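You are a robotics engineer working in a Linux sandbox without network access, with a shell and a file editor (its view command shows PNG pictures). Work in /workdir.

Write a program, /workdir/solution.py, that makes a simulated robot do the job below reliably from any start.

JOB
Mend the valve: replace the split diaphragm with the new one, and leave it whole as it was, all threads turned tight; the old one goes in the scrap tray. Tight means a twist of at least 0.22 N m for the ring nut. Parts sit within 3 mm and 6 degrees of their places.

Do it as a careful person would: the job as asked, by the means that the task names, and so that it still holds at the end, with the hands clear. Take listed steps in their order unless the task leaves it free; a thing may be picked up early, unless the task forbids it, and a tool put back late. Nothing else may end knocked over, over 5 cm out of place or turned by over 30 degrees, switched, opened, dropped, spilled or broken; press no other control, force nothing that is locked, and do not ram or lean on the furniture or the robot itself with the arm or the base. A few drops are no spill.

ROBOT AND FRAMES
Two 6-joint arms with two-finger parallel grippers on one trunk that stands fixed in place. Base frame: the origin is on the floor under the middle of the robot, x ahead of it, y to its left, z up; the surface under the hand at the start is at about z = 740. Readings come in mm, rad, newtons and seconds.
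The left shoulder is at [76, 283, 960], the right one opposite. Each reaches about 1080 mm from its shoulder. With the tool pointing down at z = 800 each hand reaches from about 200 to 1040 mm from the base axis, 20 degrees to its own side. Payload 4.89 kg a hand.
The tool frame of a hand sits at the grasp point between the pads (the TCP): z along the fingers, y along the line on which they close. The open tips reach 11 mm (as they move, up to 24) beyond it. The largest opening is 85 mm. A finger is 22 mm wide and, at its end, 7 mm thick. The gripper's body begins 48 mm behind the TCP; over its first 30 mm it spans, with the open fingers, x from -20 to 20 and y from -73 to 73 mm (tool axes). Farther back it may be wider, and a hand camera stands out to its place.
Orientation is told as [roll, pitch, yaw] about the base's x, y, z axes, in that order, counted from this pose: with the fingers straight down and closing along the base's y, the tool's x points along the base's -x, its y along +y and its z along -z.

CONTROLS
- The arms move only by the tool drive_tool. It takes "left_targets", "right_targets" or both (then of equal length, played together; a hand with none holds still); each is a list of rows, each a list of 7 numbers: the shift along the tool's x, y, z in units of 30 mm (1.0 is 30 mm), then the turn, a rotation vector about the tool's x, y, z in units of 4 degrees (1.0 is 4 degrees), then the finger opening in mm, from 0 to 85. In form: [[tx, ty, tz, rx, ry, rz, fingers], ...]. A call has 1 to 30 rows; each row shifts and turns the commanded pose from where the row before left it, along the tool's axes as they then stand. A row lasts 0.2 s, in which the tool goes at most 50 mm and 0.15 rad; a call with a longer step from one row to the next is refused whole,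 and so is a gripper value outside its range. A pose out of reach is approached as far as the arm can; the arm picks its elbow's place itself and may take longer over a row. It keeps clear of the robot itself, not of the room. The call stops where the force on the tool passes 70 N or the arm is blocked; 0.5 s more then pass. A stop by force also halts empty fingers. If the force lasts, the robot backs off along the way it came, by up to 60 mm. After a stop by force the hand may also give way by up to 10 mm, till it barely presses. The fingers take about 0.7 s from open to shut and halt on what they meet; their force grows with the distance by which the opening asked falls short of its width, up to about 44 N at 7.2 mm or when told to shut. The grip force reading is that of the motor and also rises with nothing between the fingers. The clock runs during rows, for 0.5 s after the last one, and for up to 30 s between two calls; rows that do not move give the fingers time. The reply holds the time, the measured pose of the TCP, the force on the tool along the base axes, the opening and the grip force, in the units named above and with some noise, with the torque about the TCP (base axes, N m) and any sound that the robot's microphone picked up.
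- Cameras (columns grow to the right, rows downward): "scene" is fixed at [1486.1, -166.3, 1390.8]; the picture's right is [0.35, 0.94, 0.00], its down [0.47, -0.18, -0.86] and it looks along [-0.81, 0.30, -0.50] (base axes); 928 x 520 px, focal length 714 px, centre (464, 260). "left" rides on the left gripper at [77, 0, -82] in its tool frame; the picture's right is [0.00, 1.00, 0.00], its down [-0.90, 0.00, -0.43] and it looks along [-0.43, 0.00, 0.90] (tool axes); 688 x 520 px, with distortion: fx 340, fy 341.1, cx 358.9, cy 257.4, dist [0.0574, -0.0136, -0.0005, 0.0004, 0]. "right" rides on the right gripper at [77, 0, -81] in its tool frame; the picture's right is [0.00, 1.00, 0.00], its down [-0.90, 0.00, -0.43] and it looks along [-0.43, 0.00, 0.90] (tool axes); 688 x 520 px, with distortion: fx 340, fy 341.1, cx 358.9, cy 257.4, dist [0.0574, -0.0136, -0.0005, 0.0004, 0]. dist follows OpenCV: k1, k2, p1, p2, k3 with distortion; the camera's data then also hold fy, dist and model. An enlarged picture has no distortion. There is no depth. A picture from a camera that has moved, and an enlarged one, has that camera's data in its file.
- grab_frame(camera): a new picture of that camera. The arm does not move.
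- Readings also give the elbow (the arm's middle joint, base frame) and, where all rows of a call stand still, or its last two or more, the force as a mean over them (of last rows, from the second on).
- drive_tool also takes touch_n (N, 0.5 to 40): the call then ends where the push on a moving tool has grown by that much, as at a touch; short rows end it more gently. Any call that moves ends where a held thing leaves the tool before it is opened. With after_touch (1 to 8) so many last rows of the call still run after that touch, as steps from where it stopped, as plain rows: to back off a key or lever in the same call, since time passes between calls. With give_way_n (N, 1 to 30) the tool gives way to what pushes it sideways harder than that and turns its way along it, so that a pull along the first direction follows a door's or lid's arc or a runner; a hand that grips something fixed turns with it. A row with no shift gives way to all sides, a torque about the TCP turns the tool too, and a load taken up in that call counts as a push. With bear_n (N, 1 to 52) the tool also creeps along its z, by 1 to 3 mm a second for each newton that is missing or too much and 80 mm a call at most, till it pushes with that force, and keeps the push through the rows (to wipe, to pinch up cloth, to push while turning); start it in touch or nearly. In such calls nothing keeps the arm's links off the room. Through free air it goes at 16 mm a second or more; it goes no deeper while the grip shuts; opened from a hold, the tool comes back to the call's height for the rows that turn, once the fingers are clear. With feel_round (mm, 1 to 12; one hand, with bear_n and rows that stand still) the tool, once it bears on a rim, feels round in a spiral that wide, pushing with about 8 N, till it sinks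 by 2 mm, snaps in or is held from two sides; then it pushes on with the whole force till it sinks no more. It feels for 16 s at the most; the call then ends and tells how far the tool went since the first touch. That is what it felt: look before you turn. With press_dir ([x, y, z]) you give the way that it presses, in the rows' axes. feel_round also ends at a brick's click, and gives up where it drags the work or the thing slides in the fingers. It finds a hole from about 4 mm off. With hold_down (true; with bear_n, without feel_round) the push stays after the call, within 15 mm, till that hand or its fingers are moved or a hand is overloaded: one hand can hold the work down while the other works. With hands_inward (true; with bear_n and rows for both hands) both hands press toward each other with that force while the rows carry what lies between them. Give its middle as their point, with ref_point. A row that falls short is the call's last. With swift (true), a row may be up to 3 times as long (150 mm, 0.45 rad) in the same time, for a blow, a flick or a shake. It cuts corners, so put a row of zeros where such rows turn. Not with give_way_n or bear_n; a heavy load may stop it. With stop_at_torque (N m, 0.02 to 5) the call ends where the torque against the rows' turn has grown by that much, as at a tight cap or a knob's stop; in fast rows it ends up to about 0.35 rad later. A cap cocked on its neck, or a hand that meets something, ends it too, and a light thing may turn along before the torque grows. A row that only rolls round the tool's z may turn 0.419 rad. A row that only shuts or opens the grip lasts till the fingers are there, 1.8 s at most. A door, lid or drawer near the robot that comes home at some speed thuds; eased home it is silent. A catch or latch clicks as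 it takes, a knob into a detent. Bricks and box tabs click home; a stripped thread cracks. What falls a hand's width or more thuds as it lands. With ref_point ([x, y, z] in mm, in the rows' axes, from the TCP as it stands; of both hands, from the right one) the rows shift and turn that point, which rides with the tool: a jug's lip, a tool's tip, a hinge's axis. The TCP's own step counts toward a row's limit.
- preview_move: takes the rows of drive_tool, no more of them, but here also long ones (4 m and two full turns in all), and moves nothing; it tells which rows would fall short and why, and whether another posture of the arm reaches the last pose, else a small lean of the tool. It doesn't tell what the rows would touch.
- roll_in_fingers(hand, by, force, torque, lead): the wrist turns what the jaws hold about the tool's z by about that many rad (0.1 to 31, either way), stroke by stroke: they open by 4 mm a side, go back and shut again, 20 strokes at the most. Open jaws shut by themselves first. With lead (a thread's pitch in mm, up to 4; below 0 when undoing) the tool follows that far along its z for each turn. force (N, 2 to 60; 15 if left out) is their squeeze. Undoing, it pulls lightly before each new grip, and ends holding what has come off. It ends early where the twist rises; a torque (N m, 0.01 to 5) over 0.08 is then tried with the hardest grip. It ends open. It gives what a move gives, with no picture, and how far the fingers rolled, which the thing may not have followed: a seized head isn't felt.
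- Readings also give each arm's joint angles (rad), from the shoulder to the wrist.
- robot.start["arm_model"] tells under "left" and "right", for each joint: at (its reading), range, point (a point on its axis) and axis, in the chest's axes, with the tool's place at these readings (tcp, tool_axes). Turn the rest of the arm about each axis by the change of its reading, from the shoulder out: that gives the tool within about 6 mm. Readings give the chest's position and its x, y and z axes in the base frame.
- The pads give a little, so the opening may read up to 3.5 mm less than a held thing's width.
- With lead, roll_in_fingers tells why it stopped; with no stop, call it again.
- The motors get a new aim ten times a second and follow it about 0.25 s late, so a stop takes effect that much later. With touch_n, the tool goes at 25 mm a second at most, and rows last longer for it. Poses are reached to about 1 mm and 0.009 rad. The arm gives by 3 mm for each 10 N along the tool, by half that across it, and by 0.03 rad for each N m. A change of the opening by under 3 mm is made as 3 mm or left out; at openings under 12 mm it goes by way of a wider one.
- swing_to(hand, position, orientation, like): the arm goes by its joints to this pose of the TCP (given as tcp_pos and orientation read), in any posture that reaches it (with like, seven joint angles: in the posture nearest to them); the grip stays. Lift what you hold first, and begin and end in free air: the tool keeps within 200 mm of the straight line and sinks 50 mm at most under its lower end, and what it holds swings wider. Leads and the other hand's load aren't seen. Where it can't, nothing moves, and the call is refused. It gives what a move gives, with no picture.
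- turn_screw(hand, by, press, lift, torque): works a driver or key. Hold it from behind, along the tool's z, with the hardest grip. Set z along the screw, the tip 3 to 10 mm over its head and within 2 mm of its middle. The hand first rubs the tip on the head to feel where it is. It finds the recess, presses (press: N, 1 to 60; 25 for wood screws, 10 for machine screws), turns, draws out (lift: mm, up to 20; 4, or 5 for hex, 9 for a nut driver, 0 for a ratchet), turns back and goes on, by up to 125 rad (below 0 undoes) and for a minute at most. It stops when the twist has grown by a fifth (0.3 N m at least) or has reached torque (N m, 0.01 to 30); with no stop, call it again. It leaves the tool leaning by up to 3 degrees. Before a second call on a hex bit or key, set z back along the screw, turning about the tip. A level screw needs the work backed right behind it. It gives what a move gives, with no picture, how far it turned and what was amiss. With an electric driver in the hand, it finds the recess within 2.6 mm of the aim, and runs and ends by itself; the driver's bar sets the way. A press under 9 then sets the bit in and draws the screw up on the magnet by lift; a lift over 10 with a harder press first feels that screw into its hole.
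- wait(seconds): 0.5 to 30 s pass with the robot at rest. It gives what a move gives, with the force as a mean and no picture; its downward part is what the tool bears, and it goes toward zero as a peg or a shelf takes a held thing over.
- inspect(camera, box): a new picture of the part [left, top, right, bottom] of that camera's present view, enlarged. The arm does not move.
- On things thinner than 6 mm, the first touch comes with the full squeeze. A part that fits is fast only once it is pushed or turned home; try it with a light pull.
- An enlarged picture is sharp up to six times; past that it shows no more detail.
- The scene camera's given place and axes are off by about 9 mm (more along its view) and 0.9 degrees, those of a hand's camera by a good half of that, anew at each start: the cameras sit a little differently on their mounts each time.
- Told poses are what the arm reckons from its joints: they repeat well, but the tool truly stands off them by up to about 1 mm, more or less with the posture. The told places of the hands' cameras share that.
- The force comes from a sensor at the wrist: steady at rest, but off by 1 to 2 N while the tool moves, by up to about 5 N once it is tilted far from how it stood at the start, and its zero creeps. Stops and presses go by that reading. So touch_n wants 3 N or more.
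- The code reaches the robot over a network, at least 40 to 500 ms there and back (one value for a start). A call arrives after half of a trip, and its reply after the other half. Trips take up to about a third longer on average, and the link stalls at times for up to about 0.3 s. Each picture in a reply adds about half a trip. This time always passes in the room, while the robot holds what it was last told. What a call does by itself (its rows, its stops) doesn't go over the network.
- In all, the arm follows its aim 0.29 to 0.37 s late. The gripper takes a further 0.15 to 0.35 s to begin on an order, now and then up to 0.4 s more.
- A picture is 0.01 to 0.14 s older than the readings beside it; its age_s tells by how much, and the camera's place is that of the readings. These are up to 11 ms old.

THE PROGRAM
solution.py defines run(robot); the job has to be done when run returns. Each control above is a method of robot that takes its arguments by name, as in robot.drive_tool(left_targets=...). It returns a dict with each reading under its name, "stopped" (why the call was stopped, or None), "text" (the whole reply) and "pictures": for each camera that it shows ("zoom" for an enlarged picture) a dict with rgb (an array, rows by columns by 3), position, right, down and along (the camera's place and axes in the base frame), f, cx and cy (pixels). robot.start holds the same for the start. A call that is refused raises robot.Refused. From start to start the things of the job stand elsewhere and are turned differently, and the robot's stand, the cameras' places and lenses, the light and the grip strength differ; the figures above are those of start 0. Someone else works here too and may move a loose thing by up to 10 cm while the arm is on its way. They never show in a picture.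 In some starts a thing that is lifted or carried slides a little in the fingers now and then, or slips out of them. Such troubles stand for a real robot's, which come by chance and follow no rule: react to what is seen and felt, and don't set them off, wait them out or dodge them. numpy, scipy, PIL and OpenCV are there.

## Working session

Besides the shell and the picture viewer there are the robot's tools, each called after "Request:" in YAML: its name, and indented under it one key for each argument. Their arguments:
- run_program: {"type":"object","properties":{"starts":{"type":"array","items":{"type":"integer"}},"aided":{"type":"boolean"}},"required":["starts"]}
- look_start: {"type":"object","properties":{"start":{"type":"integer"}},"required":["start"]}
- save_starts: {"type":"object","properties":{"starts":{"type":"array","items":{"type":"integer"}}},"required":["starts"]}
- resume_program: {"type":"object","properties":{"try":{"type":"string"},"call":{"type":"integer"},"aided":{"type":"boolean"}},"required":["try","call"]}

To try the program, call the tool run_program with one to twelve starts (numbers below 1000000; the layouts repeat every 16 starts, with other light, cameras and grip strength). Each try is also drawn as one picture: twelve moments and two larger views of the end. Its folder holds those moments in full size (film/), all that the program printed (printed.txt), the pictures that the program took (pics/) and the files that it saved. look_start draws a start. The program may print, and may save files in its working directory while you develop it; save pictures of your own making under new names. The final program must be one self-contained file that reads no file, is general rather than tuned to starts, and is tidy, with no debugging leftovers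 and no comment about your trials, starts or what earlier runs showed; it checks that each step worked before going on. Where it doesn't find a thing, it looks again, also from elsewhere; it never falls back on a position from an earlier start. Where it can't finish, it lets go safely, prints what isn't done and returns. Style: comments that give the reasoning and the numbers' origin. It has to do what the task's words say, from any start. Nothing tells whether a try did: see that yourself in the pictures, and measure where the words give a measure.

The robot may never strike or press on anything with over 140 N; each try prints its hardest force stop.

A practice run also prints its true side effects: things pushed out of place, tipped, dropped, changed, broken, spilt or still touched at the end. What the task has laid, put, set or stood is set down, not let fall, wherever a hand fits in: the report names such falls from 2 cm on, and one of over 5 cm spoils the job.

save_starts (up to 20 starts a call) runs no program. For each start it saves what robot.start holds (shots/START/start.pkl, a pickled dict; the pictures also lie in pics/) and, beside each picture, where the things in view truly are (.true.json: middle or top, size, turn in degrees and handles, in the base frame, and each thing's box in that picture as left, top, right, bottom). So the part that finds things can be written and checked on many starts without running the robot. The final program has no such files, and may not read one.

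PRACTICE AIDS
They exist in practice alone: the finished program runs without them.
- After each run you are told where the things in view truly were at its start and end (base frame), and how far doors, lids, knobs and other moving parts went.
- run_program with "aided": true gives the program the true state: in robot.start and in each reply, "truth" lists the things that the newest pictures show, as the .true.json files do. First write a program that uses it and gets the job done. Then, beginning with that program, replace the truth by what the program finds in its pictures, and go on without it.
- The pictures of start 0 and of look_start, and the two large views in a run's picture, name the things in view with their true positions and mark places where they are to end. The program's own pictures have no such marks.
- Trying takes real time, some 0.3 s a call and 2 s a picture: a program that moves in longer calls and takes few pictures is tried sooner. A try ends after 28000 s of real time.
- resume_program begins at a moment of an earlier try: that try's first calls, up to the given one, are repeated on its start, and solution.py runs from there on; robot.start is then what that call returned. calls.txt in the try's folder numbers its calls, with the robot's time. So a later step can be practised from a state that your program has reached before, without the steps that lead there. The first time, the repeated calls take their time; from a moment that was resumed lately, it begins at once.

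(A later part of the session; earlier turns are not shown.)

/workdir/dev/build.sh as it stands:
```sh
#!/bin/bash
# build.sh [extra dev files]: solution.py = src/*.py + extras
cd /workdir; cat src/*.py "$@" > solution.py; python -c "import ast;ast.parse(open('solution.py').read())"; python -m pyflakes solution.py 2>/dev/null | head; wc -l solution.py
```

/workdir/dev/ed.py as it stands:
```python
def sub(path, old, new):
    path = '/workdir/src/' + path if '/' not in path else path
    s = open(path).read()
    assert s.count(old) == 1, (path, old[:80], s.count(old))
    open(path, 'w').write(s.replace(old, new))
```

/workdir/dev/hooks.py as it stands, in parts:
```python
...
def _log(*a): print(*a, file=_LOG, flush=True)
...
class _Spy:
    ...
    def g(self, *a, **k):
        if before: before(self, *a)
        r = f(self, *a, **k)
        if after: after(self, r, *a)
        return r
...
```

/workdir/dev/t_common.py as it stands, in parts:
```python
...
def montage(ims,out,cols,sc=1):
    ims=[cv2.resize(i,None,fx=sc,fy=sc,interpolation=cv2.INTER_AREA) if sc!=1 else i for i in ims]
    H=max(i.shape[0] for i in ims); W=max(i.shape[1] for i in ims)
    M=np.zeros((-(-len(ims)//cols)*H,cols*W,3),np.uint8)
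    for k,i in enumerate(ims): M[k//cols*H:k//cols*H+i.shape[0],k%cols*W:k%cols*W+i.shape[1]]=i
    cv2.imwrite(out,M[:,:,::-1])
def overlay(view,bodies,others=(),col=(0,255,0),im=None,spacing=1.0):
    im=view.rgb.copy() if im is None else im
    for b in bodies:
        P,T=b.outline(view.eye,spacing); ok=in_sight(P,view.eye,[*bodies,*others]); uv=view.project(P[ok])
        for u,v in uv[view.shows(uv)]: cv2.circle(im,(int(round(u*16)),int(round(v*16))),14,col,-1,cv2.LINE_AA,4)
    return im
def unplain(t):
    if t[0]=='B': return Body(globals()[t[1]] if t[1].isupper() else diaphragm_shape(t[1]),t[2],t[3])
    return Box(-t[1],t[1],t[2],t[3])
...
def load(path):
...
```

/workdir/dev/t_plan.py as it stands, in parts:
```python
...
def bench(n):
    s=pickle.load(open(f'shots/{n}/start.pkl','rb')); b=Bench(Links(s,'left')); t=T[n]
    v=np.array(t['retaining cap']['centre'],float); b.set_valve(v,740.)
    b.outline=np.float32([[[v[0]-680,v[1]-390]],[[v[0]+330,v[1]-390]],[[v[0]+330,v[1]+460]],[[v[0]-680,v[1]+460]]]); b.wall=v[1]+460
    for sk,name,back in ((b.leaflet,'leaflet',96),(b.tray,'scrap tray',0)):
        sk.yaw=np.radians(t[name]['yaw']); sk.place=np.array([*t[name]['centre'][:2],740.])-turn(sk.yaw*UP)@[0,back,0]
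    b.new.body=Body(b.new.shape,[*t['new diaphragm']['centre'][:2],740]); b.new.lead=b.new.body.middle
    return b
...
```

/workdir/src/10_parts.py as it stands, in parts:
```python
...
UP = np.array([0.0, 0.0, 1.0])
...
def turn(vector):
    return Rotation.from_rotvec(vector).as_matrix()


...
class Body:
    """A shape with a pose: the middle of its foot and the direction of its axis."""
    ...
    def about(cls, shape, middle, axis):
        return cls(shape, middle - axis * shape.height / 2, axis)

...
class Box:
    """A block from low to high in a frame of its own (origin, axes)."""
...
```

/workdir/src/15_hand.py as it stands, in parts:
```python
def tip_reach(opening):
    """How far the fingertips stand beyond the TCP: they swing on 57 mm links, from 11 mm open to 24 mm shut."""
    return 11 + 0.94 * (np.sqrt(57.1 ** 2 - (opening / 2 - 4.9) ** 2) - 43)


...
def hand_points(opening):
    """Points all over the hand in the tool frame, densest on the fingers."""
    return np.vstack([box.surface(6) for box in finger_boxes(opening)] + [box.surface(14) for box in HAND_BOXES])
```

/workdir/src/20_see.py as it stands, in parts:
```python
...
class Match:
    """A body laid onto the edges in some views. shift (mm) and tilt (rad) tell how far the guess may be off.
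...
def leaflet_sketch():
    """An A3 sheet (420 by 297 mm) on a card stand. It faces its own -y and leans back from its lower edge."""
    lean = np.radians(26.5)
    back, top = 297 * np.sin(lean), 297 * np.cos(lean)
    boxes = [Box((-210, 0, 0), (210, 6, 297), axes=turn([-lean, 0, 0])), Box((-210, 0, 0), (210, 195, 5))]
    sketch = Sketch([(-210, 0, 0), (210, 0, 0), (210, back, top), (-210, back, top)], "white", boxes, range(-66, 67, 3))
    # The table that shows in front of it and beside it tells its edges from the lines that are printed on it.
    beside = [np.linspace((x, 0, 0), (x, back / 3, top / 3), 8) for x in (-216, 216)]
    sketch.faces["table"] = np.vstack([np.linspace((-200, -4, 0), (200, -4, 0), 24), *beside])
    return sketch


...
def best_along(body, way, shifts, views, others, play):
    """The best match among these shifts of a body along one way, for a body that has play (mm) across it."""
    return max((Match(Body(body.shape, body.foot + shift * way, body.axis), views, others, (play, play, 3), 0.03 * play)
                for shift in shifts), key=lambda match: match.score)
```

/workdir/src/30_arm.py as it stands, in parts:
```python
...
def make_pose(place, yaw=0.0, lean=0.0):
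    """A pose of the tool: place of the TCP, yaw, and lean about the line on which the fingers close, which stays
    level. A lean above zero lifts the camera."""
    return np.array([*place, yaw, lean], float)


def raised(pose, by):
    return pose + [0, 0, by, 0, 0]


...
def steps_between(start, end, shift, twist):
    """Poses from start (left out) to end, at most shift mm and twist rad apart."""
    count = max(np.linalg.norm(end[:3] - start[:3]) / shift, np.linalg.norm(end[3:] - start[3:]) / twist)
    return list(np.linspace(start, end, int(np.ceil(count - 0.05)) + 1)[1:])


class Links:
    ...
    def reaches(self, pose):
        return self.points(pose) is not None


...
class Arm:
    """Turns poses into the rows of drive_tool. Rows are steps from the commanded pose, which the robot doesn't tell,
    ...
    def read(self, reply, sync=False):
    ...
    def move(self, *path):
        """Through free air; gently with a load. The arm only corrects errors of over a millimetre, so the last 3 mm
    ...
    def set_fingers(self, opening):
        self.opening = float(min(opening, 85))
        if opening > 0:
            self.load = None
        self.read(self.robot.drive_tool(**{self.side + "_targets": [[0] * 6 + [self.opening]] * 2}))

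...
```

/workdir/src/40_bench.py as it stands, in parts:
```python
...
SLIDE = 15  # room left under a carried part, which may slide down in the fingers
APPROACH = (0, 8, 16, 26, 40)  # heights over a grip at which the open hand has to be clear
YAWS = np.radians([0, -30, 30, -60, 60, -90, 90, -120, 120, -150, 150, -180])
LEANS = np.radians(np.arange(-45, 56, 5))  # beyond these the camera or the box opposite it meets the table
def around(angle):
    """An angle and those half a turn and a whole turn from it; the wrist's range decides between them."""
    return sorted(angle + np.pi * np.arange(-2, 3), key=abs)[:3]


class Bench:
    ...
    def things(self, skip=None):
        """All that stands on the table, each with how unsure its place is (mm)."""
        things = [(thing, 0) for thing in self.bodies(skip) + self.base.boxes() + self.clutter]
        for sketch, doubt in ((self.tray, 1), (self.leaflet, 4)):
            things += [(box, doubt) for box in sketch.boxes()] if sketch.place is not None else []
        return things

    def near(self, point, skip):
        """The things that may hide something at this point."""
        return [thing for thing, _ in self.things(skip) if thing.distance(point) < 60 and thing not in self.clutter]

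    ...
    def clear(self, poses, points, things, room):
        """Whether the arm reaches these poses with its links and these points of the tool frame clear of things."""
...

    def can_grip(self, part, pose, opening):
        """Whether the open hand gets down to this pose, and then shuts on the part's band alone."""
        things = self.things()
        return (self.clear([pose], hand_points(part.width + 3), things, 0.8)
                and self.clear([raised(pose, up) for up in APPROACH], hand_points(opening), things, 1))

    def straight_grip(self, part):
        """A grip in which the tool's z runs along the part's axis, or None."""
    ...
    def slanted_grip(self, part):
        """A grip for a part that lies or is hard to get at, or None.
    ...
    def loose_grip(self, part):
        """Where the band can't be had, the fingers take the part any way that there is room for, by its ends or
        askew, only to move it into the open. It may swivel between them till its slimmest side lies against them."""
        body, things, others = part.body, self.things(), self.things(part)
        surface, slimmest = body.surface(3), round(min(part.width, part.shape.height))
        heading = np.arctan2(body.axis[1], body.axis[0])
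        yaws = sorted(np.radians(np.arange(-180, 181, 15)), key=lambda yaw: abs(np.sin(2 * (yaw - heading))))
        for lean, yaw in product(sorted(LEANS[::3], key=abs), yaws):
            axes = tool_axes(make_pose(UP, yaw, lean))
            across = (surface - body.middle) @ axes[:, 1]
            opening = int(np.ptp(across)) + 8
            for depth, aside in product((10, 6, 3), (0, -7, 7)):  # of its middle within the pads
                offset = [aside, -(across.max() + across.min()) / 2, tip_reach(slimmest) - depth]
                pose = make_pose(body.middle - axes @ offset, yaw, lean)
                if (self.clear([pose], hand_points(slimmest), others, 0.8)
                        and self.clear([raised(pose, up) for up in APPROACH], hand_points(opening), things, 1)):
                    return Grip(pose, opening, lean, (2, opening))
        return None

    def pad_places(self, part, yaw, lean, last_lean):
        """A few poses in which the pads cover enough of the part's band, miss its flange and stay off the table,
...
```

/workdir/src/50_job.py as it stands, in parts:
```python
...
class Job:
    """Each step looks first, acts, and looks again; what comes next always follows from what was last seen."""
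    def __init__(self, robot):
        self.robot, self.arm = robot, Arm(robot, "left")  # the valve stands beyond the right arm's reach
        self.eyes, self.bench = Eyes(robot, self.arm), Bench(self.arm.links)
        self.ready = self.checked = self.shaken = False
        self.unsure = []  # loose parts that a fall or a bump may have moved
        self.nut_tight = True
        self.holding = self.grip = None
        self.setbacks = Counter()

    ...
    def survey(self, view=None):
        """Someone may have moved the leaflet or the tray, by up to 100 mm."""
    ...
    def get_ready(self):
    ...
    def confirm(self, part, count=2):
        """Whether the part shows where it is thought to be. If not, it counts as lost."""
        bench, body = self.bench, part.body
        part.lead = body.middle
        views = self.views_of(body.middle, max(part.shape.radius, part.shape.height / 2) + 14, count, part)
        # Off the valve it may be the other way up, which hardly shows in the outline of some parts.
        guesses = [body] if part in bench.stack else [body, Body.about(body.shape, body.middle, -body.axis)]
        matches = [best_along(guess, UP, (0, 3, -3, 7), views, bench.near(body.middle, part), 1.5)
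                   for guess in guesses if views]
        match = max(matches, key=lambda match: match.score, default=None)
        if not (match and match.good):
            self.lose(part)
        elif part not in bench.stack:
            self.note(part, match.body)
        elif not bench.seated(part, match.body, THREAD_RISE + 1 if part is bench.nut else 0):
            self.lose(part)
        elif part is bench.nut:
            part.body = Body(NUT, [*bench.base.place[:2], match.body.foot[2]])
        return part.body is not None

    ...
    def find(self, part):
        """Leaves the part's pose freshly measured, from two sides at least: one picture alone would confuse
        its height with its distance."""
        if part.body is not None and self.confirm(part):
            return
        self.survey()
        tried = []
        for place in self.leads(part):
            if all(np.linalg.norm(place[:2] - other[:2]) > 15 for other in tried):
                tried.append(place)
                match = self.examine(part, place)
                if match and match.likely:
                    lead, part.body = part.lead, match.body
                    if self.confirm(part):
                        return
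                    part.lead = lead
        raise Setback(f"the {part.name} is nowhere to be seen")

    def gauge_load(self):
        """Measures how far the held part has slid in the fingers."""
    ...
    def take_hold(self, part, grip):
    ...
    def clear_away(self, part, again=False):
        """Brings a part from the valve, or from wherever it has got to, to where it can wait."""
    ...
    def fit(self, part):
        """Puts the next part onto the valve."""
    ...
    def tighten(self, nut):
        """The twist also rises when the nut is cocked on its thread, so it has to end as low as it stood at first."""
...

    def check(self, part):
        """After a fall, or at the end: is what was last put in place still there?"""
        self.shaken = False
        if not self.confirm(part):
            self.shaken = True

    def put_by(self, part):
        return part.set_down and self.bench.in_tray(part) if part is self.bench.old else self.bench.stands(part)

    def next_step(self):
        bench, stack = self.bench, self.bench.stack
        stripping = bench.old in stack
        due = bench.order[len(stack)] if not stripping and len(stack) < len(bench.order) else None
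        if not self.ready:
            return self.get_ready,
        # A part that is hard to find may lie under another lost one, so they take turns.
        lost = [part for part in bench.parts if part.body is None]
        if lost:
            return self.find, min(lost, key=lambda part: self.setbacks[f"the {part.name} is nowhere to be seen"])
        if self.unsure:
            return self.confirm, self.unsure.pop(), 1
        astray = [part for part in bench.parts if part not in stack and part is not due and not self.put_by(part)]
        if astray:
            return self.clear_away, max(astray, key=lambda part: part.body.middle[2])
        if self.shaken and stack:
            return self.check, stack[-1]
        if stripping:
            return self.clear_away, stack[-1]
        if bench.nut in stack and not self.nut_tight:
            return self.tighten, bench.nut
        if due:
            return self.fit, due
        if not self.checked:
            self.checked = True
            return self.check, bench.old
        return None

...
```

```bash
cd /workdir && python - <<'E'
exec(open('/workdir/dev/t_common.py').read())
d=load('runs/024_start16/confirm_374.pkl'); b=d['bench']; V=d['views']; g=unplain(d['guess'])
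ims=[]
m=Match(g,V,b.near(g.middle,d['part']),(1.5,1.5,3),0.045)
for v in V: ims+= [v.rgb, overlay(v,[m.body],b.near(g.middle,d['part']),spacing=0.8)]
print(m.support,m.colour)
montage(ims,'my/pl16.png',2,0.8)
for f in ['runs/024_start36/setback_254.pkl','runs/024_start34/setback_574.pkl']:
    d=load(f); b=d['bench']; s=d['state']; p=b.tube
    grip=b.straight_grip(p) or b.slanted_grip(p) or b.loose_grip(p); print(grip)
    pose,opening=grip.pose,grip.opening
    over = raised(pose, np.clip(p.body.top + 8 - pose[2] + tip_reach(opening), 15, 50))
    for up in (8,30,60,90,120,160,200): print(up,b.links.reaches(raised(over,up)), b.clear([raised(over,up)],hand_points(85),b.things(),2), b.clear([raised(over,up)],hand_points(85),b.things(),8))
    st=s['pose']
    for up in (8,30,60,90,120,160,200):
        a=raised(st,over[2]+up-st[2]); c=raised(over,up)
        print(up,''.join('.' if b.clear([q],hand_points(85),b.things(),8) else ('R' if not b.links.reaches(q) else 'x') for q in steps_between(a,c,12,0.12)))
E
```

```text
0.41857733321436336 0.6431147468539368
Grip(pose=array([856.65, -30.58, 769.01,  -0.35,   0.  ]), opening=np.float64(52.2), last_lean=np.float64(-0.018158433212104974), widths=(16.6, 22.6))
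8 False False False
30 False False False
60 False False False
90 False False False
120 False False False
160 False False False
200 False False False
8 ..........R
30 ........RRR
60 .....RRRRRR
90 .RRRRRRRRRR
120 RRRRRRRRRRR
160 RRRRRRRRRRR
200 RRRRRRRRRRR
Grip(pose=array([645.26, -98.75, 770.36,  -3.23,  -0.61]), opening=np.float64(52.2), last_lean=np.float64(0.8139366368698397), widths=(16.6, 22.6))
8 False False False
30 False False False
60 False False False
90 False False False
120 False False False
160 False False False
200 False False False
8 ...........................R
30 ...........................R
60 ...........................R
90 ..........................RR
120 ..........................RR
160 .........................RRR
200 ........................RRRR
```

View /workdir/my/pl16.png

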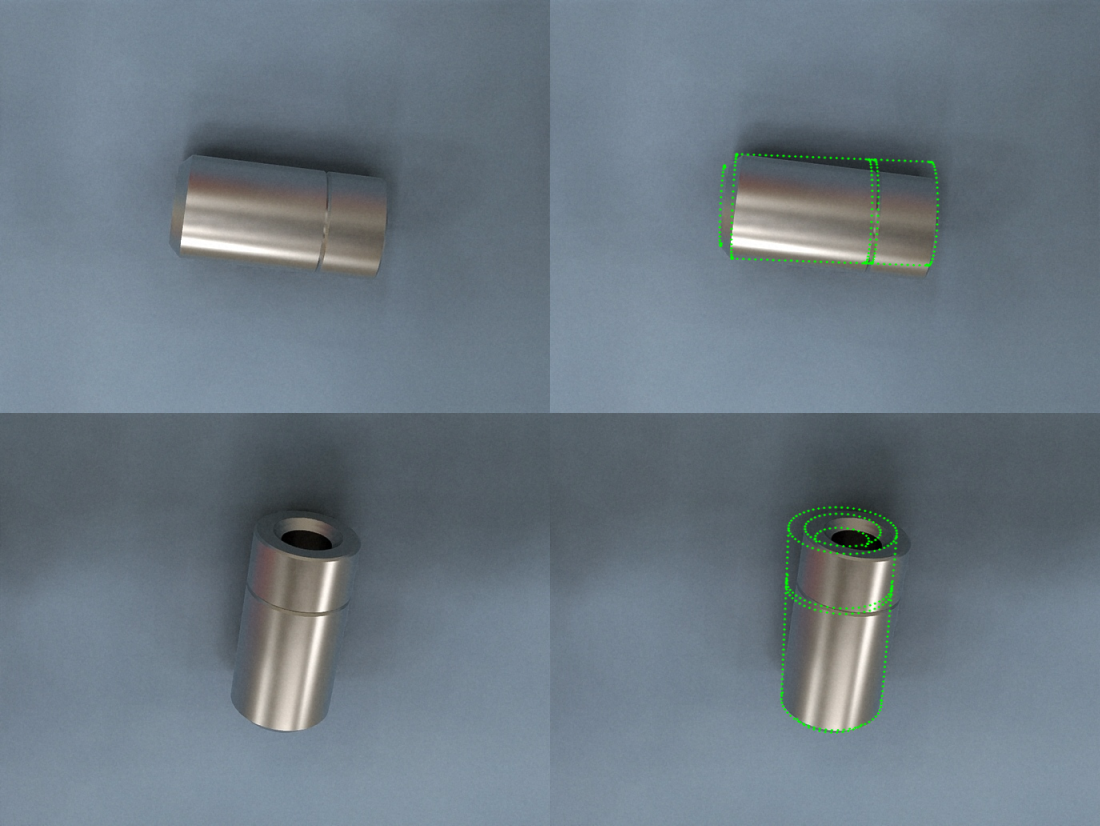

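```bash
cd /workdir && python - <<'E'
exec(open('/workdir/dev/t_common.py').read())
L=_L; print(L.shoulder,L.upper,L.fore,L.aside,L.wrist,L.tool,L.roll_range)
for z in (770,810,850,900,950,1000):
    for lean in (0,-0.3,-0.6):
        print(z,lean,[ (y,max([x for x in range(300,1300,5) if L.reaches(make_pose((x,y,z),np.arctan2(y-283,x),lean))],default=0)) for y in (-200,-100,0,100,200,300)])
d=load('runs/024_start16/confirm_374.pkl'); b=d['bench']; V=d['views']; g=unplain(d['guess']); o=b.near(g.middle,d['part'])
for a in (-0.2,-0.1,0,0.1,0.2):
  for s in (-1.5,0,1.5):
    q=Body.about(g.shape,g.middle+s*np.cross(g.axis,UP),turn(a*UP)@g.axis); m=Match(q,V,o,(1.5,1.5,3),0.045); print(a,s,m.body.middle,m.body.axis,round(m.support,2),round(m.score))
E
```

```text
[ 60.1 420.1 960. ] 424.97259202994445 392.0127026802704 134.03348 100.01118093793 242.05058530108835 3.05433
770 0 [(-200, 735), (-100, 815), (0, 875), (100, 920), (200, 950), (300, 970)]
770 -0.3 [(-200, 825), (-100, 895), (0, 950), (100, 990), (200, 1020), (300, 1035)]
770 -0.6 [(-200, 890), (-100, 955), (0, 1005), (100, 1045), (200, 1070), (300, 1090)]
810 0 [(-200, 730), (-100, 810), (0, 870), (100, 915), (200, 945), (300, 965)]
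810 -0.3 [(-200, 825), (-100, 895), (0, 950), (100, 990), (200, 1020), (300, 1035)]
810 -0.6 [(-200, 890), (-100, 955), (0, 1005), (100, 1045), (200, 1075), (300, 1090)]
850 0 [(-200, 725), (-100, 805), (0, 865), (100, 910), (200, 940), (300, 960)]
850 -0.3 [(-200, 820), (-100, 890), (0, 945), (100, 985), (200, 1015), (300, 1030)]
850 -0.6 [(-200, 890), (-100, 955), (0, 1005), (100, 1045), (200, 1070), (300, 1090)]
900 0 [(-200, 710), (-100, 795), (0, 855), (100, 900), (200, 930), (300, 950)]
900 -0.3 [(-200, 810), (-100, 880), (0, 935), (100, 980), (200, 1005), (300, 1025)]
900 -0.6 [(-200, 885), (-100, 950), (0, 1005), (100, 1040), (200, 1070), (300, 1085)]
950 0 [(-200, 690), (-100, 775), (0, 840), (100, 885), (200, 915), (300, 935)]
950 -0.3 [(-200, 795), (-100, 870), (0, 925), (100, 965), (200, 995), (300, 1015)]
950 -0.6 [(-200, 875), (-100, 945), (0, 995), (100, 1035), (200, 1060), (300, 1080)]
1000 0 [(-200, 670), (-100, 755), (0, 820), (100, 865), (200, 900), (300, 920)]
1000 -0.3 [(-200, 780), (-100, 855), (0, 910), (100, 955), (200, 980), (300, 1000)]
1000 -0.6 [(-200, 865), (-100, 930), (0, 985), (100, 1025), (200, 1050), (300, 1070)]
-0.2 -1.5 [802.11 -12.53 747.56] [-0.19 -0.98  0.02] 0.44 31
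-0.2 0 [800.7  -12.27 747.65] [-0.22 -0.97  0.01] 0.43 27
-0.2 1.5 [800.18 -12.09 748.08] [-0.22 -0.97  0.02] 0.41 21
-0.1 -1.5 [802.03 -12.37 747.94] [-0.14 -0.99  0.01] 0.6 65
-0.1 0 [801.24 -12.42 747.25] [-0.16 -0.99 -0.  ] 0.43 28
-0.1 1.5 [799.64 -11.94 748.67] [-0.15 -0.99  0.02] 0.39 18
0 -1.5 [801.74 -12.4  747.69] [-0.09 -1.    0.02] 0.45 33
0 0 [801.16 -12.28 747.59] [-0.05 -1.    0.02] 0.42 25
0 1.5 [800.35 -12.28 747.61] [-0.05 -1.    0.02] 0.33 5
0.1 -1.5 [801.64 -12.28 747.56] [ 0.02 -1.    0.01] 0.33 7
0.1 0 [800.58 -12.24 747.78] [ 0.03 -1.    0.01] 0.38 16
0.1 1.5 [800.15 -12.26 747.73] [ 0.05 -1.    0.02] 0.32 4
0.2 -1.5 [802.05 -12.18 747.77] [ 0.14 -0.99  0.02] 0.23 -15
0.2 0 [800.55 -12.14 748.04] [ 0.13 -0.99  0.02] 0.24 -11
0.2 1.5 [799.59 -12.22 747.81] [ 0.14 -0.99  0.02] 0.24 -12
```

```bash
cd /workdir && python - <<'E'
exec(open('/workdir/dev/t_common.py').read())
d=load('runs/024_start26/setback_114.pkl'); b=d['bench']; p=b.coil; body=p.body
for yaw in around(np.arctan2(body.axis[1], body.axis[0])):
  for lean in LEANS:
    ps=b.pad_places(p,yaw,lean,lean); r=[]
    for q in ps[:2]:
        if not b.links.reaches(q): r.append('R'); continue
        bad=[i for i,t in enumerate(b.things()) if not b.clear([q],hand_points(p.width+7),[t],1)]
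        r.append(bad if len(bad)<6 else 'all')
    if any(x!='R' for x in r): print(round(yaw,2),round(lean,2),r)
print([ (i,type(t).__name__,t.middle) for i,(t,_) in enumerate(b.things())])
for yaw in np.radians(np.arange(-180,181,15)):
    print(round(np.degrees(yaw)),''.join('.' if b.links.reaches(make_pose(body.middle+[0,0,10],yaw,l)) else 'R' for l in LEANS))
E
```

```text
0.29 -0.79 [[16], [16]]
0.29 -0.7 [[16], [16]]
0.29 -0.61 [[16], [16]]
-2.85 0.61 [[16], [16]]
-2.85 0.7 [[16], [16]]
-2.85 0.79 [[16], [16]]
-2.85 0.87 [[16], [16]]
-2.85 0.96 [[5, 10, 16], [4, 5, 16]]
[(0, 'Body', array([900.46, 128.46, 790.14])), (1, 'Body', array([900.46, 128.46, 801.74])), (2, 'Body', array([741.3 , 135.87, 753.26])), (3, 'Body', array([900.46, 128.46, 821.74])), (4, 'Body', array([900.46, 128.46, 821.14])), (5, 'Body', array([900.46, 128.46, 795.74])), (6, 'Body', array([1008.92,   91.84,  758.58])), (7, 'Body', array([828.  ,  42.51, 747.56])), (8, 'Box', array([900.46, 128.46, 741.74])), (9, 'Box', array([900.46, 128.46, 761.24])), (10, 'Box', array([900.46, 128.46, 762.24])), (11, 'Box', array([758.2 ,  20.75, 742.24])), (12, 'Box', array([706.6 ,   6.61, 751.24])), (13, 'Box', array([809.8 ,  34.9 , 751.24])), (14, 'Box', array([769.04, -18.79, 751.24])), (15, 'Box', array([747.36,  60.29, 751.24])), (16, 'Box', array([928.76, 314.42, 871.8 ])), (17, 'Box', array([922.88, 342.37, 742.74]))]
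-180 RRRRRRRRRRRRRRRRRRRRR
-165 RRRRRRRRRRRRRRR......
-150 RRRRRRRRRRRRRRRRRRR.R
-135 RRRRRRRRRRRRRRRRRRRRR
-120 RRRRRRRRRRRRRRRRRRRRR
-105 RRRRRRRRRRRRRRRRRRRRR
-90 RRRRRRRRRRRRRRRRRRRRR
-75 RRRRRRRRRRRRRRRRRRRRR
-60 ...RRRRRRRRRRRRRRRRRR
-45 .....RRRRRRRRRRRRRRRR
-30 .....RRRRRRRRRRRRRRRR
-15 .....RRRRRRRRRRRRRRRR
0 .....RRRRRRRRRRRRRRRR
15 ....RRRRRRRRRRRRRRRRR
30 RRRRRRRRRRRRRRRRRRRRR
45 RRRRRRRRRRRRRRRRRRRRR
60 RRRRRRRRRRRRRRRRRRRRR
75 RRRRRRRRRRRRRRRRRRRRR
90 RRRRRRRRRRRRRRRRRRRRR
105 RRRRRRRRRRRRRRRRRRR..
120 RRRRRRRRRRRRRRRR.....
135 RRRRRRRRRRRRRR.......
150 RRRRRRRRRRRRRR.......
165 RRRRRRRRRRRRRRRRRRRRR
180 RRRRRRRRRRRRRRRRRRRRR
```

```bash
cd /workdir && python - <<'E'
exec(open('/workdir/dev/ed.py').read())
sub('20_see.py','''    boxes = [Box((-210, 0, 0), (210, 6, 297), axes=turn([-lean, 0, 0])), Box((-210, 0, 0), (210, 195, 5))]
''','''    # The space under its overhang counts as filled, and each end, which few views show well, gets 12 mm more.
    boxes = [Box((-222, 0, 0), (222, 6, 297), axes=turn([-lean, 0, 0])), Box((-222, 0, 0), (222, back, 5)),
             Box((-222, back, 0), (222, 195, top))]
''')
open('src/20_see.py','a').write('''

def best_beside(body, views, others):
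    """The best match close round a lying body: highlights run beside the edges of bare metal, and can hold a fit."""
    guesses = (Body.about(body.shape, body.middle + shift * np.cross(body.axis, UP), turn(angle * UP) @ body.axis)
               for shift in (-1.5, 0, 1.5) for angle in (-0.1, 0, 0.1))
    return max((Match(guess, views, others, (1.5, 1.5, 3), 0.045) for guess in guesses), key=lambda match: match.score)
''')
sub('50_job.py','''        matches = [best_along(guess, UP, (0, 3, -3, 7), views, bench.near(body.middle, part), 1.5)
                   for guess in guesses if views]
''','''        others, lies = bench.near(body.middle, part), np.sin(body.tilt) > 0.5
        matches = [best_beside(guess, views, others) if lies else best_along(guess, UP, (0, 3, -3, 7), views, others, 1.5)
                   for guess in guesses if views]
''')
sub('40_bench.py','''    def can_grip(self, part, pose, opening):
        """Whether the open hand gets down to this pose, and then shuts on the part's band alone."""
        things = self.things()
        return (self.clear([pose], hand_points(part.width + 3), things, 0.8)
                and self.clear([raised(pose, up) for up in APPROACH], hand_points(opening), things, 1))
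''','''    def can_descend(self, pose, opening):
        """Whether the open hand gets down to this pose from over the part's top."""
        return (self.links.reaches(raised(pose, 65))
                and self.clear([raised(pose, up) for up in (0, 8, 16, 26, 40)], hand_points(opening), self.things(), 1))

    def can_grip(self, part, pose, opening):
        """Whether the hand gets to this pose, and then shuts on the part's band alone."""
        return self.clear([pose], hand_points(part.width + 3), self.things(), 0.8) and self.can_descend(pose, opening)
''')
sub('40_bench.py','''APPROACH = (0, 8, 16, 26, 40)  # heights over a grip at which the open hand has to be clear
''','')
sub('40_bench.py','''        body, things, others = part.body, self.things(), self.things(part)
''','''        body, others = part.body, self.things(part)
''')
sub('40_bench.py','''                if (self.clear([pose], hand_points(slimmest), others, 0.8)
                        and self.clear([raised(pose, up) for up in APPROACH], hand_points(opening), things, 1)):
''','''                if self.clear([pose], hand_points(slimmest), others, 0.8) and self.can_descend(pose, opening):
''')
sub('50_job.py','''        self.unsure = []  # loose parts that a fall or a bump may have moved
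''','''        self.unsure = []  # loose parts that a fall or a bump may have moved
        self.missing = None  # the part that the last search didn't find
''')
sub('50_job.py','''        if part.body is not None and self.confirm(part):
            return
        self.survey()
        tried = []
''','''        if part.body is not None and self.confirm(part):
            return
        self.survey()
        tried = []
''')
sub('50_job.py','''                    if self.confirm(part):
                        return
                    part.lead = lead
        raise Setback''','''                    if self.confirm(part):
                        self.missing = None
                        return
                    part.lead = lead
        self.missing = part
        raise Setback''')
sub('50_job.py','''        # A part that is hard to find may lie under another lost one, so they take turns.
        lost = [part for part in bench.parts if part.body is None]
        if lost:
            return self.find, min(lost, key=lambda part: self.setbacks[f"the {part.name} is nowhere to be seen"])
        if self.unsure:
            return self.confirm, self.unsure.pop(), 1
        astray = [part for part in bench.parts if part not in stack and part is not due and not self.put_by(part)]
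''','''        # A part that wasn't found may lie under another, so the next search for it waits till it is needed.
        lost = [part for part in bench.parts if part.body is None and part is not self.missing]
        if lost:
            return self.find, lost[0]
        if self.unsure:
            return self.confirm, self.unsure.pop(), 1
        astray = [part for part in bench.parts if part not in (*stack, due, self.missing) and not self.put_by(part)]
''')
sub('50_job.py','''        if not self.checked:
            self.checked = True
            return self.check, bench.old
''','''        if self.missing or not self.checked:
            self.checked = True
            return self.find, bench.old
''')
E
cat dev/ed.py; grep -n "self.unsure.pop" -B8 -A25 src/50_job.py
```

```text
def sub(path, old, new):
    path = '/workdir/src/' + path if '/' not in path else path
    s = open(path).read()
    assert s.count(old) == 1, (path, old[:80], s.count(old))
    open(path, 'w').write(s.replace(old, new))
519-        due = bench.order[len(stack)] if not stripping and len(stack) < len(bench.order) else None
520-        if not self.ready:
521-            return self.get_ready,
522-        # A part that wasn't found may lie under another, so the next search for it waits till it is needed.
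523-        lost = [part for part in bench.parts if part.body is None and part is not self.missing]
524-        if lost:
525-            return self.find, lost[0]
526-        if self.unsure:
527:            return self.confirm, self.unsure.pop(), 1
528-        astray = [part for part in bench.parts if part not in (*stack, due, self.missing) and not self.put_by(part)]
529-        if astray:
530-            return self.clear_away, max(astray, key=lambda part: part.body.middle[2])
531-        if self.shaken and stack:
532-            return self.check, stack[-1]
533-        if stripping:
534-            return self.clear_away, stack[-1]
535-        if bench.nut in stack and not self.nut_tight:
536-            return self.tighten, bench.nut
537-        if due:
538-            return self.fit, due
539-        if self.missing or not self.checked:
540-            self.checked = True
541-            return self.find, bench.old
542-        return None
543-
544-    def recover(self, setback):
545-        """Leaves the hand empty and off the work."""
546-        arm, part = self.arm, self.holding
547-        self.unsure = [other for other in self.bench.parts if other.body is not None and other not in self.bench.stack]
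548-        if isinstance(setback, Slipped):
549-            self.holding, self.shaken = None, True
550-            part.lead = arm.place
551-            self.robot.wait(seconds=3)  # till it has come to rest
552-        elif part:
```

```bash
cd /workdir && python - <<'E'
exec(open('/workdir/dev/ed.py').read())
sub('50_job.py','''        if self.missing or not self.checked:
            self.checked = True
            return self.find, bench.old
''','''        if not self.checked:
            return self.check_scrap,
''')
sub('50_job.py','''    def check(self, part):
        """After a fall, or at the end: is what was last put in place still there?"""
        self.shaken = False
        if not self.confirm(part):
            self.shaken = True
''','''    def check_stack(self):
        """A falling part may have knocked the topmost one off the valve, and then the one under that."""
        self.shaken = not self.confirm(self.bench.stack[-1])

    def check_scrap(self):
        """A last look at the old diaphragm and the tray, either of which may have been moved meanwhile."""
        self.survey()
        self.find(self.bench.old)
        self.checked = True
''')
sub('50_job.py','''            return self.check, stack[-1]
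''','''            return self.check_stack,
''')
E
cat dev/t_plan.py | head -40; python dev/t_plan.py 2>&1 | tail -20 | cut -c1-220; dev/build.sh dev/hooks.py
```

```text
exec(open('/workdir/dev/t_common.py').read())
import json
T={}
for n in list(range(16))+list(range(1000,1060)):
    for c in ('scene','left','right'):
        tr=json.load(open(f'shots/{n}/pics/000_{c}.true.json')); tr=tr if isinstance(tr,list) else tr.get('things',tr)
        for t in tr:
            if 'centre' in t: T.setdefault(n%16,{}).setdefault(t['name'],t)
def bench(n):
    s=pickle.load(open(f'shots/{n}/start.pkl','rb')); b=Bench(Links(s,'left')); t=T[n]
    v=np.array(t['retaining cap']['centre'],float); b.set_valve(v,740.)
    b.outline=np.float32([[[v[0]-680,v[1]-390]],[[v[0]+330,v[1]-390]],[[v[0]+330,v[1]+460]],[[v[0]-680,v[1]+460]]]); b.wall=v[1]+460
    for sk,name,back in ((b.leaflet,'leaflet',96),(b.tray,'scrap tray',0)):
        sk.yaw=np.radians(t[name]['yaw']); sk.place=np.array([*t[name]['centre'][:2],740.])-turn(sk.yaw*UP)@[0,back,0]
    b.new.body=Body(b.new.shape,[*t['new diaphragm']['centre'][:2],740]); b.new.lead=b.new.body.middle
    return b
def plan(b):
    out=[]
    for p in b.stack[:0:-1]:
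        p.lead=p.body.middle; g=b.straight_grip(p)
        if g is None: out.append(f'{p.name}: NO GRIP'); continue
        A=tool_axes(g.pose); ld=p.body.moved(A.T,-g.pose[:3]@A); p.body=None; b.stack.remove(p)
        pose,spot=b.resting_pose(ld,b.free_spots(p,36,60),0,g.pose[3],round(p.width)+14)
        r=b.route(raised(g.pose,11),raised(pose,65),round(p.width),ld)
        p.body=Body(p.shape,spot); out.append(f'{(spot-b.base.place)[:2].astype(int)}{"" if len(r)==3 else " DETOUR"}')
    for p in b.order:
        if b.straight_grip(p) is None: out.append(f'{p.name}: NO GRIP BACK {b.slanted_grip(p) is not None}')
        if len(b.viewpoints(p.body.middle,np.array([25,45,75,110])+30,2,p))<2: out.append(f'{p.name}: FEW VIEWS')
    return out
if __name__=='__main__':
  for n in range(16):
    b=bench(n); print(n,b.base.place[:2],'tray',(b.tray.place-b.base.place)[:2],'new',(b.new.body.foot-b.base.place)[:2],*plan(b))
0 [900. 130.] tray [-225. -136.] new [-119.  160.] [ -90 -110] [-130  -50] [-150   30] [-40 100] [-190  -30] new diaphragm: NO GRIP BACK True
1 [900. 130.] tray [-229.    8.] new [-126. -100.] [-130 -170] [-200 -130] [-180 -230] [-120   70] [-120  -40]
2 [900. 130.] tray [-211.  -61.] new [-112.   37.] [ -90 -110] [-130 -170] [-210 -190] [-290 -170] [-250 -250] new diaphragm: NO GRIP BACK True
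3 [850. 180.] tray [-300. -106.] new [-207.   11.] [ -40 -120] [-110 -120] [ -60 -200] [-130  -40] [-130 -180]
4 [850. 180.] tray [-107. -119.] new [138. -68.] [-100 -240] [-170 -230] [-210  -60] [-230 -140] [-120    0] new diaphragm: NO GRIP BACK True
5 [900. 130.] tray [-254.  -29.] new [-113.  -89.] [-120 -160] [-130  -20] [-200 -150] [-170 -230] [-120   50]
6 [900. 130.] tray [-221. -121.] new [-211.    7.] [ -90 -110] [-130  -40] [-180 -250] [-270 -250] [-310 -160] new diaphragm: NO GRIP BACK True
7 [850. 130.] tray [-245. -156.] new [-114.  -28.] [ -50 -120] [-100 -170] [-130 -250] [-130 -100] [-170  -50]
8 [850. 130.] tray [-277. -171.] new [-100.  -80.] [ -40 -110] [ -90 -160] [-180  -80] [-120 -230] [-160 -150]
9 [850. 180.] tray [-308.  -15.] new [-201. -109.] [ -40 -120] [-110 -120] [ -60 -200] [-140  -50] [-130 -180]
10 [900. 130.] tray [-143. -108.] new [-159.    7.] [-160 -220] [-230 -210] [-240  -10] [-260 -140] [-280  -80] new diaphragm: NO GRIP BACK True
11 [900. 130.] tray [-292.   23.] new [-100. -136.] [-120  -70] [-170 -120] [-150 -200] [-130    0] [-180  -50]
12 [850. 130.] tray [-102. -144.] new [-214.  -78.] [-130  -40] [-210 -200] [-270 -140] [-240  -10] [-170 -250]
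13 [900. 230.] tray [ -82. -166.] new [ 35. -63.] [-120  -40] [-180  -90] [-180 -250] [-210 -160] [-230  -50]
14 [900. 130.] tray [-237.  -70.] new [-95. -81.] [-110 -150] [-140  -20] [-160 -210] [-170   50] [-230 -190]
15 [850. 180.] tray [-249. -111.] new [-109.  -90.] [ -40 -120] [ -90 -170] [-110 -250] [-130  -20] [-150 -140]
1751 solution.py
```

Request:
run_program:
  starts: [48,50,52,54,58,61,60,55]
  aided: true

```text
start 48: the program ran to its end; ended at 1110 s after 411 calls; force stops 0; side effects: none; picture: runs/025_start48/film.png
truly, at the start (base frame, mm): new diaphragm middle [781.0, 291.0, 754.0], turned -101.0 degrees; solenoid coil middle [900.0, 130.0, 823.0], turned 0.0 degrees; ring nut middle [900.0, 130.0, 795.0], turned 0.0 degrees; retaining cap middle [900.0, 130.0, 848.0], turned 0.0 degrees; scrap tray top [675.0, -6.0, 744.0], turned 141.0 degrees; leaflet middle [879.0, 459.0, 873.0], turned 1.0 degrees; scrap tray middle [675.0, -6.0, 751.0], turned 141.0 degrees
truly, at the end (base frame, mm): plunger middle [900.0, 130.0, 822.0], turned 1.0 degrees; guide tube middle [900.0, 130.0, 821.0], turned 0.0 degrees; solenoid coil middle [900.0, 131.0, 823.0], turned 0.0 degrees; ring nut middle [900.0, 130.0, 795.0], turned 138.0 degrees; retaining cap middle [900.0, 130.0, 848.0], turned 1.0 degrees; split diaphragm middle [674.0, -5.0, 757.0], turned 1.0 degrees; scrap tray top [675.0, -6.0, 744.0], turned 141.0 degrees; scrap tray middle [675.0, -6.0, 751.0], turned 141.0 degrees
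The valve is mended.

start 50: the program ran to its end; ended at 1242 s after 399 calls; force stops 0; side effects: none; picture: runs/025_start50/film.png
truly, at the start (base frame, mm): new diaphragm middle [788.0, 167.0, 754.0], turned -152.0 degrees; solenoid coil middle [900.0, 130.0, 823.0], turned 0.0 degrees; ring nut middle [900.0, 130.0, 795.0], turned 0.0 degrees; retaining cap middle [900.0, 130.0, 848.0], turned 0.0 degrees; scrap tray top [689.0, 69.0, 744.0], turned 24.0 degrees; leaflet middle [905.0, 321.0, 873.0], turned 5.0 degrees; scrap tray middle [689.0, 69.0, 751.0], turned 24.0 degrees
truly, at the end (base frame, mm): new diaphragm middle [900.0, 130.0, 801.0], turned -152.0 degrees; plunger middle [901.0, 130.0, 822.0], turned 0.0 degrees; guide tube middle [900.0, 130.0, 821.0], turned 0.0 degrees; solenoid coil middle [901.0, 130.0, 823.0], turned 0.0 degrees; ring nut middle [900.0, 130.0, 795.0], turned 110.0 degrees; retaining cap middle [900.0, 130.0, 848.0], turned 0.0 degrees; split diaphragm middle [689.0, 71.0, 757.0], turned 0.0 degrees; scrap tray top [689.0, 69.0, 744.0], turned 24.0 degrees; scrap tray middle [689.0, 69.0, 751.0], turned 24.0 degrees; leaflet middle [905.0, 321.0, 873.0], turned 5.0 degrees
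The valve is mended.

start 52: the program ran to its end; ended at 1228 s after 438 calls; force stops 0; side effects: none; picture: runs/025_start52/film.png
truly, at the start (base frame, mm): new diaphragm middle [988.0, 112.0, 754.0], turned -112.0 degrees; solenoid coil middle [850.0, 180.0, 823.0], turned 0.0 degrees; ring nut middle [850.0, 180.0, 795.0], turned 0.0 degrees; retaining cap middle [850.0, 180.0, 848.0], turned 0.0 degrees; scrap tray top [743.0, 61.0, 744.0], turned -105.0 degrees; leaflet middle [808.0, 430.0, 873.0], turned 13.0 degrees; scrap tray middle [743.0, 61.0, 751.0], turned -105.0 degrees
truly, at the end (base frame, mm): plunger middle [850.0, 179.0, 822.0], turned -59.0 degrees; guide tube middle [850.0, 179.0, 821.0], turned 0.0 degrees; solenoid coil middle [850.0, 178.0, 823.0], turned -5.0 degrees; ring nut middle [850.0, 180.0, 795.0], turned 109.0 degrees; retaining cap middle [850.0, 179.0, 848.0], turned 0.0 degrees; split diaphragm middle [741.0, 58.0, 757.0], turned 0.0 degrees; scrap tray top [743.0, 61.0, 744.0], turned -105.0 degrees; scrap tray middle [743.0, 61.0, 751.0], turned -105.0 degrees; leaflet middle [808.0, 430.0, 873.0], turned 13.0 degrees
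Setback: the plunger slipped out of the fingers.
The valve is mended.

start 54: the program ran to its end; ended at 1181 s after 406 calls; force stops 0; side effects: none; picture: runs/025_start54/film.png
truly, at the start (base frame, mm): new diaphragm middle [689.0, 137.0, 754.0], turned 13.0 degrees; solenoid coil middle [900.0, 130.0, 823.0], turned 0.0 degrees; ring nut middle [900.0, 130.0, 795.0], turned 0.0 degrees; retaining cap middle [900.0, 130.0, 848.0], turned 0.0 degrees; scrap tray top [679.0, 9.0, 744.0], turned 106.0 degrees; leaflet middle [797.0, 387.0, 873.0], turned 21.0 degrees; scrap tray middle [679.0, 9.0, 751.0], turned 106.0 degrees
truly, at the end (base frame, mm): guide tube middle [900.0, 130.0, 821.0], turned -1.0 degrees; solenoid coil middle [900.0, 129.0, 823.0], turned -1.0 degrees; ring nut middle [900.0, 130.0, 795.0], turned 113.0 degrees; retaining cap middle [900.0, 130.0, 848.0], turned 0.0 degrees; split diaphragm middle [678.0, 10.0, 757.0], turned 0.0 degrees; scrap tray top [679.0, 9.0, 744.0], turned 106.0 degrees; scrap tray middle [679.0, 9.0, 751.0], turned 106.0 degrees; leaflet middle [797.0, 387.0, 873.0], turned 21.0 degrees
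The valve is mended.

start 58: the program ran to its end; ended at 1133 s after 403 calls; force stops 0; side effects: none; picture: runs/025_start58/film.png
truly, at the start (base frame, mm): new diaphragm middle [741.0, 137.0, 754.0], turned 143.0 degrees; solenoid coil middle [900.0, 130.0, 823.0], turned 0.0 degrees; ring nut middle [900.0, 130.0, 795.0], turned 0.0 degrees; retaining cap middle [900.0, 130.0, 848.0], turned 0.0 degrees; scrap tray top [757.0, 22.0, 744.0], turned 16.0 degrees; scrap tray middle [757.0, 22.0, 751.0], turned 16.0 degrees
truly, at the end (base frame, mm): new diaphragm middle [900.0, 130.0, 801.0], turned 144.0 degrees; guide tube middle [900.0, 130.0, 821.0], turned 0.0 degrees; solenoid coil middle [900.0, 130.0, 823.0], turned -1.0 degrees; ring nut middle [900.0, 130.0, 795.0], turned 138.0 degrees; retaining cap middle [900.0, 130.0, 848.0], turned 0.0 degrees; split diaphragm middle [758.0, 25.0, 757.0], turned 1.0 degrees; scrap tray top [757.0, 22.0, 744.0], turned 16.0 degrees; scrap tray middle [757.0, 22.0, 751.0], turned 16.0 degrees; leaflet middle [924.0, 341.0, 873.0], turned 12.0 degrees
The valve is mended.

start 61: the program ran to its end; ended at 1096 s after 370 calls; force stops 0; side effects: none; picture: runs/025_start61/film.png
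truly, at the start (base frame, mm): new diaphragm middle [935.0, 167.0, 754.0], turned 136.0 degrees; solenoid coil middle [900.0, 230.0, 823.0], turned 0.0 degrees; ring nut middle [900.0, 230.0, 795.0], turned 0.0 degrees; retaining cap middle [900.0, 230.0, 848.0], turned 0.0 degrees; scrap tray top [818.0, 64.0, 744.0], turned 157.0 degrees; scrap tray middle [818.0, 64.0, 751.0], turned 157.0 degrees; leaflet middle [760.0, 403.0, 873.0], turned 5.0 degrees
truly, at the end (base frame, mm): new diaphragm middle [900.0, 229.0, 801.0], turned 136.0 degrees; plunger middle [900.0, 230.0, 822.0], turned 1.0 degrees; guide tube middle [900.0, 230.0, 821.0], turned 0.0 degrees; solenoid coil middle [900.0, 230.0, 823.0], turned 5.0 degrees; ring nut middle [900.0, 230.0, 795.0], turned 101.0 degrees; retaining cap middle [900.0, 230.0, 848.0], turned 0.0 degrees; split diaphragm middle [818.0, 65.0, 757.0], turned 0.0 degrees; scrap tray top [818.0, 64.0, 744.0], turned 157.0 degrees; scrap tray middle [818.0, 64.0, 751.0], turned 157.0 degrees; leaflet middle [760.0, 403.0, 873.0], turned 5.0 degrees
The valve is mended.

start 60: the program ran to its end; ended at 1052 s after 373 calls; force stops 0; side effects: none; picture: runs/025_start60/film.png
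truly, at the start (base frame, mm): new diaphragm middle [636.0, 52.0, 754.0], turned 122.0 degrees; solenoid coil middle [850.0, 130.0, 823.0], turned 0.0 degrees; ring nut middle [850.0, 130.0, 795.0], turned 0.0 degrees; retaining cap middle [850.0, 130.0, 848.0], turned 0.0 degrees; scrap tray top [748.0, -14.0, 744.0], turned 31.0 degrees; leaflet middle [860.0, 320.0, 873.0], turned 1.0 degrees; scrap tray middle [748.0, -14.0, 751.0], turned 31.0 degrees
truly, at the end (base frame, mm): new diaphragm middle [850.0, 130.0, 801.0], turned 122.0 degrees; plunger middle [851.0, 130.0, 822.0], turned 0.0 degrees; guide tube middle [850.0, 130.0, 821.0], turned 5.0 degrees; solenoid coil middle [850.0, 130.0, 823.0], turned -1.0 degrees; ring nut middle [850.0, 130.0, 795.0], turned 112.0 degrees; retaining cap middle [851.0, 130.0, 848.0], turned 0.0 degrees; split diaphragm middle [745.0, -14.0, 757.0], turned 0.0 degrees; scrap tray top [748.0, -14.0, 744.0], turned 31.0 degrees; scrap tray middle [748.0, -14.0, 751.0], turned 31.0 degrees; leaflet middle [860.0, 320.0, 873.0], turned 1.0 degrees
The valve is mended.

start 55: the program ran to its end; ended at 1054 s after 374 calls; force stops 0; side effects: none; picture: runs/025_start55/film.png
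truly, at the start (base frame, mm): new diaphragm middle [735.0, 103.0, 754.0], turned 10.0 degrees; solenoid coil middle [850.0, 130.0, 823.0], turned 0.0 degrees; ring nut middle [850.0, 130.0, 795.0], turned 0.0 degrees; retaining cap middle [850.0, 130.0, 848.0], turned 0.0 degrees; scrap tray top [605.0, -26.0, 744.0], turned 9.0 degrees; scrap tray middle [605.0, -26.0, 751.0], turned 9.0 degrees; leaflet middle [845.0, 348.0, 873.0], turned 12.0 degrees
truly, at the end (base frame, mm): new diaphragm middle [850.0, 131.0, 801.0], turned 10.0 degrees; plunger middle [851.0, 131.0, 822.0], turned -2.0 degrees; guide tube middle [850.0, 131.0, 821.0], turned 0.0 degrees; solenoid coil middle [850.0, 130.0, 823.0], turned 1.0 degrees; ring nut middle [850.0, 130.0, 795.0], turned 102.0 degrees; retaining cap middle [850.0, 131.0, 848.0], turned 0.0 degrees; split diaphragm middle [606.0, -24.0, 757.0], turned 0.0 degrees; scrap tray top [605.0, -26.0, 744.0], turned 9.0 degrees; scrap tray middle [605.0, -26.0, 751.0], turned 9.0 degrees; leaflet middle [845.0, 348.0, 873.0], turned 12.0 degrees
The valve is mended.
```

```bash
cd /workdir && grep -h "roll_in" runs/025_start48/log.txt runs/025_start61/log.txt | cut -c1-420; cat > dev/x_torque.py <<'E'


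def _twist(j, label, steps):
    arm, robot = j.arm, j.robot
    grip = j.bench.straight_grip(j.bench.nut); j.take_hold(j.bench.nut, grip)
    z = robot.wait(seconds=1)['left_wrist_torque'][2]; total = 0
    _log(label, 'zero', z)
    for deg in steps:
        total += deg
        r = robot.drive_tool(left_targets=[[0, 0, 0, 0, 0, deg / 4, 0]] + [[0] * 7] * 3)
        robot.inspect(camera='left', box=[250, 150, 450, 350]); t = _T['ring nut']
        _log(f"   hand {total:6.1f} yaw {np.degrees(r['left_orientation'][2]):7.1f} torque {r['left_wrist_torque'][2] - z:6.3f} nut {t['yaw']} z {t['centre'][2]} {r['stopped']} {[l for l in r['text'].splitlines() if 'heard' in l]}")
    arm.read(r, sync=True); arm.set_fingers(grip.opening); arm.move(raised(arm.pose, 25))


def run(robot):
    robot = _Spy(robot)
    try:
        idle = Arm(robot, "right"); idle.move(make_pose((450, -450, max(idle.place[2], 1050))))
        j = Job(robot); _J[:] = [j]; b = j.bench
        j.get_ready(); j.find(b.new); j.clear_away(b.cap); j.clear_away(b.coil)
        _twist(j, 'as found', [-1] * 6 + [-2] * 6 + [-5] * 6)
        j.clear_away(b.nut); j.fit(b.nut); j.tighten(b.nut)
        _log('after tighten', _T['ring nut'])
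        _twist(j, 'tightened', [-1] * 6 + [-2] * 6 + [-5] * 6)
        _twist(j, 'forward', [5] * 6 + [2] * 14)
    except Exception: print(_tb.format_exc()[-1500:])
E
dev/build.sh dev/hooks.py dev/x_torque.py
```

```text
    #99 roll_in_fingers t=293 p=[900.2, 129.9, 813.8] F=[-0.5, 0.5, -0.5] w=66.0  ['fingers rolled: -15.01']
    #100 roll_in_fingers t=326 p=[900.5, 130.1, 821.5] F=[-0.1, 0.3, -0.7] w=53.2 it has come off its thread and is still held ['fingers rolled: -6.283']
    #337 roll_in_fingers t=921 p=[900.0, 130.0, 811.8] F=[-0.2, -0.2, -0.7] w=65.5  ['fingers rolled: 18.5']
    #338 roll_in_fingers t=944 p=[900.3, 130.0, 812.0] F=[-0.4, -0.1, -0.3] w=65.5 the twist at the wrist rose to the torque asked for ['fingers rolled: 0.332']
    #96 roll_in_fingers t=310 p=[900.4, 229.5, 815.8] F=[0.2, -0.3, -1.2] w=66.0  ['fingers rolled: -15.184']
    #97 roll_in_fingers t=342 p=[900.0, 230.1, 822.9] F=[0.3, -0.2, -1.4] w=52.8 it has come off its thread and is still held ['fingers rolled: -6.283']
    #299 roll_in_fingers t=901 p=[901.2, 229.1, 808.8] F=[0.4, 0.2, -1.7] w=66.0  ['fingers rolled: 18.326']
    #300 roll_in_fingers t=925 p=[900.3, 229.7, 808.9] F=[-0.1, 0.5, -2.2] w=66.4 the twist at the wrist rose to the torque asked for ['fingers rolled: 0.663']
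1778 solution.py
```

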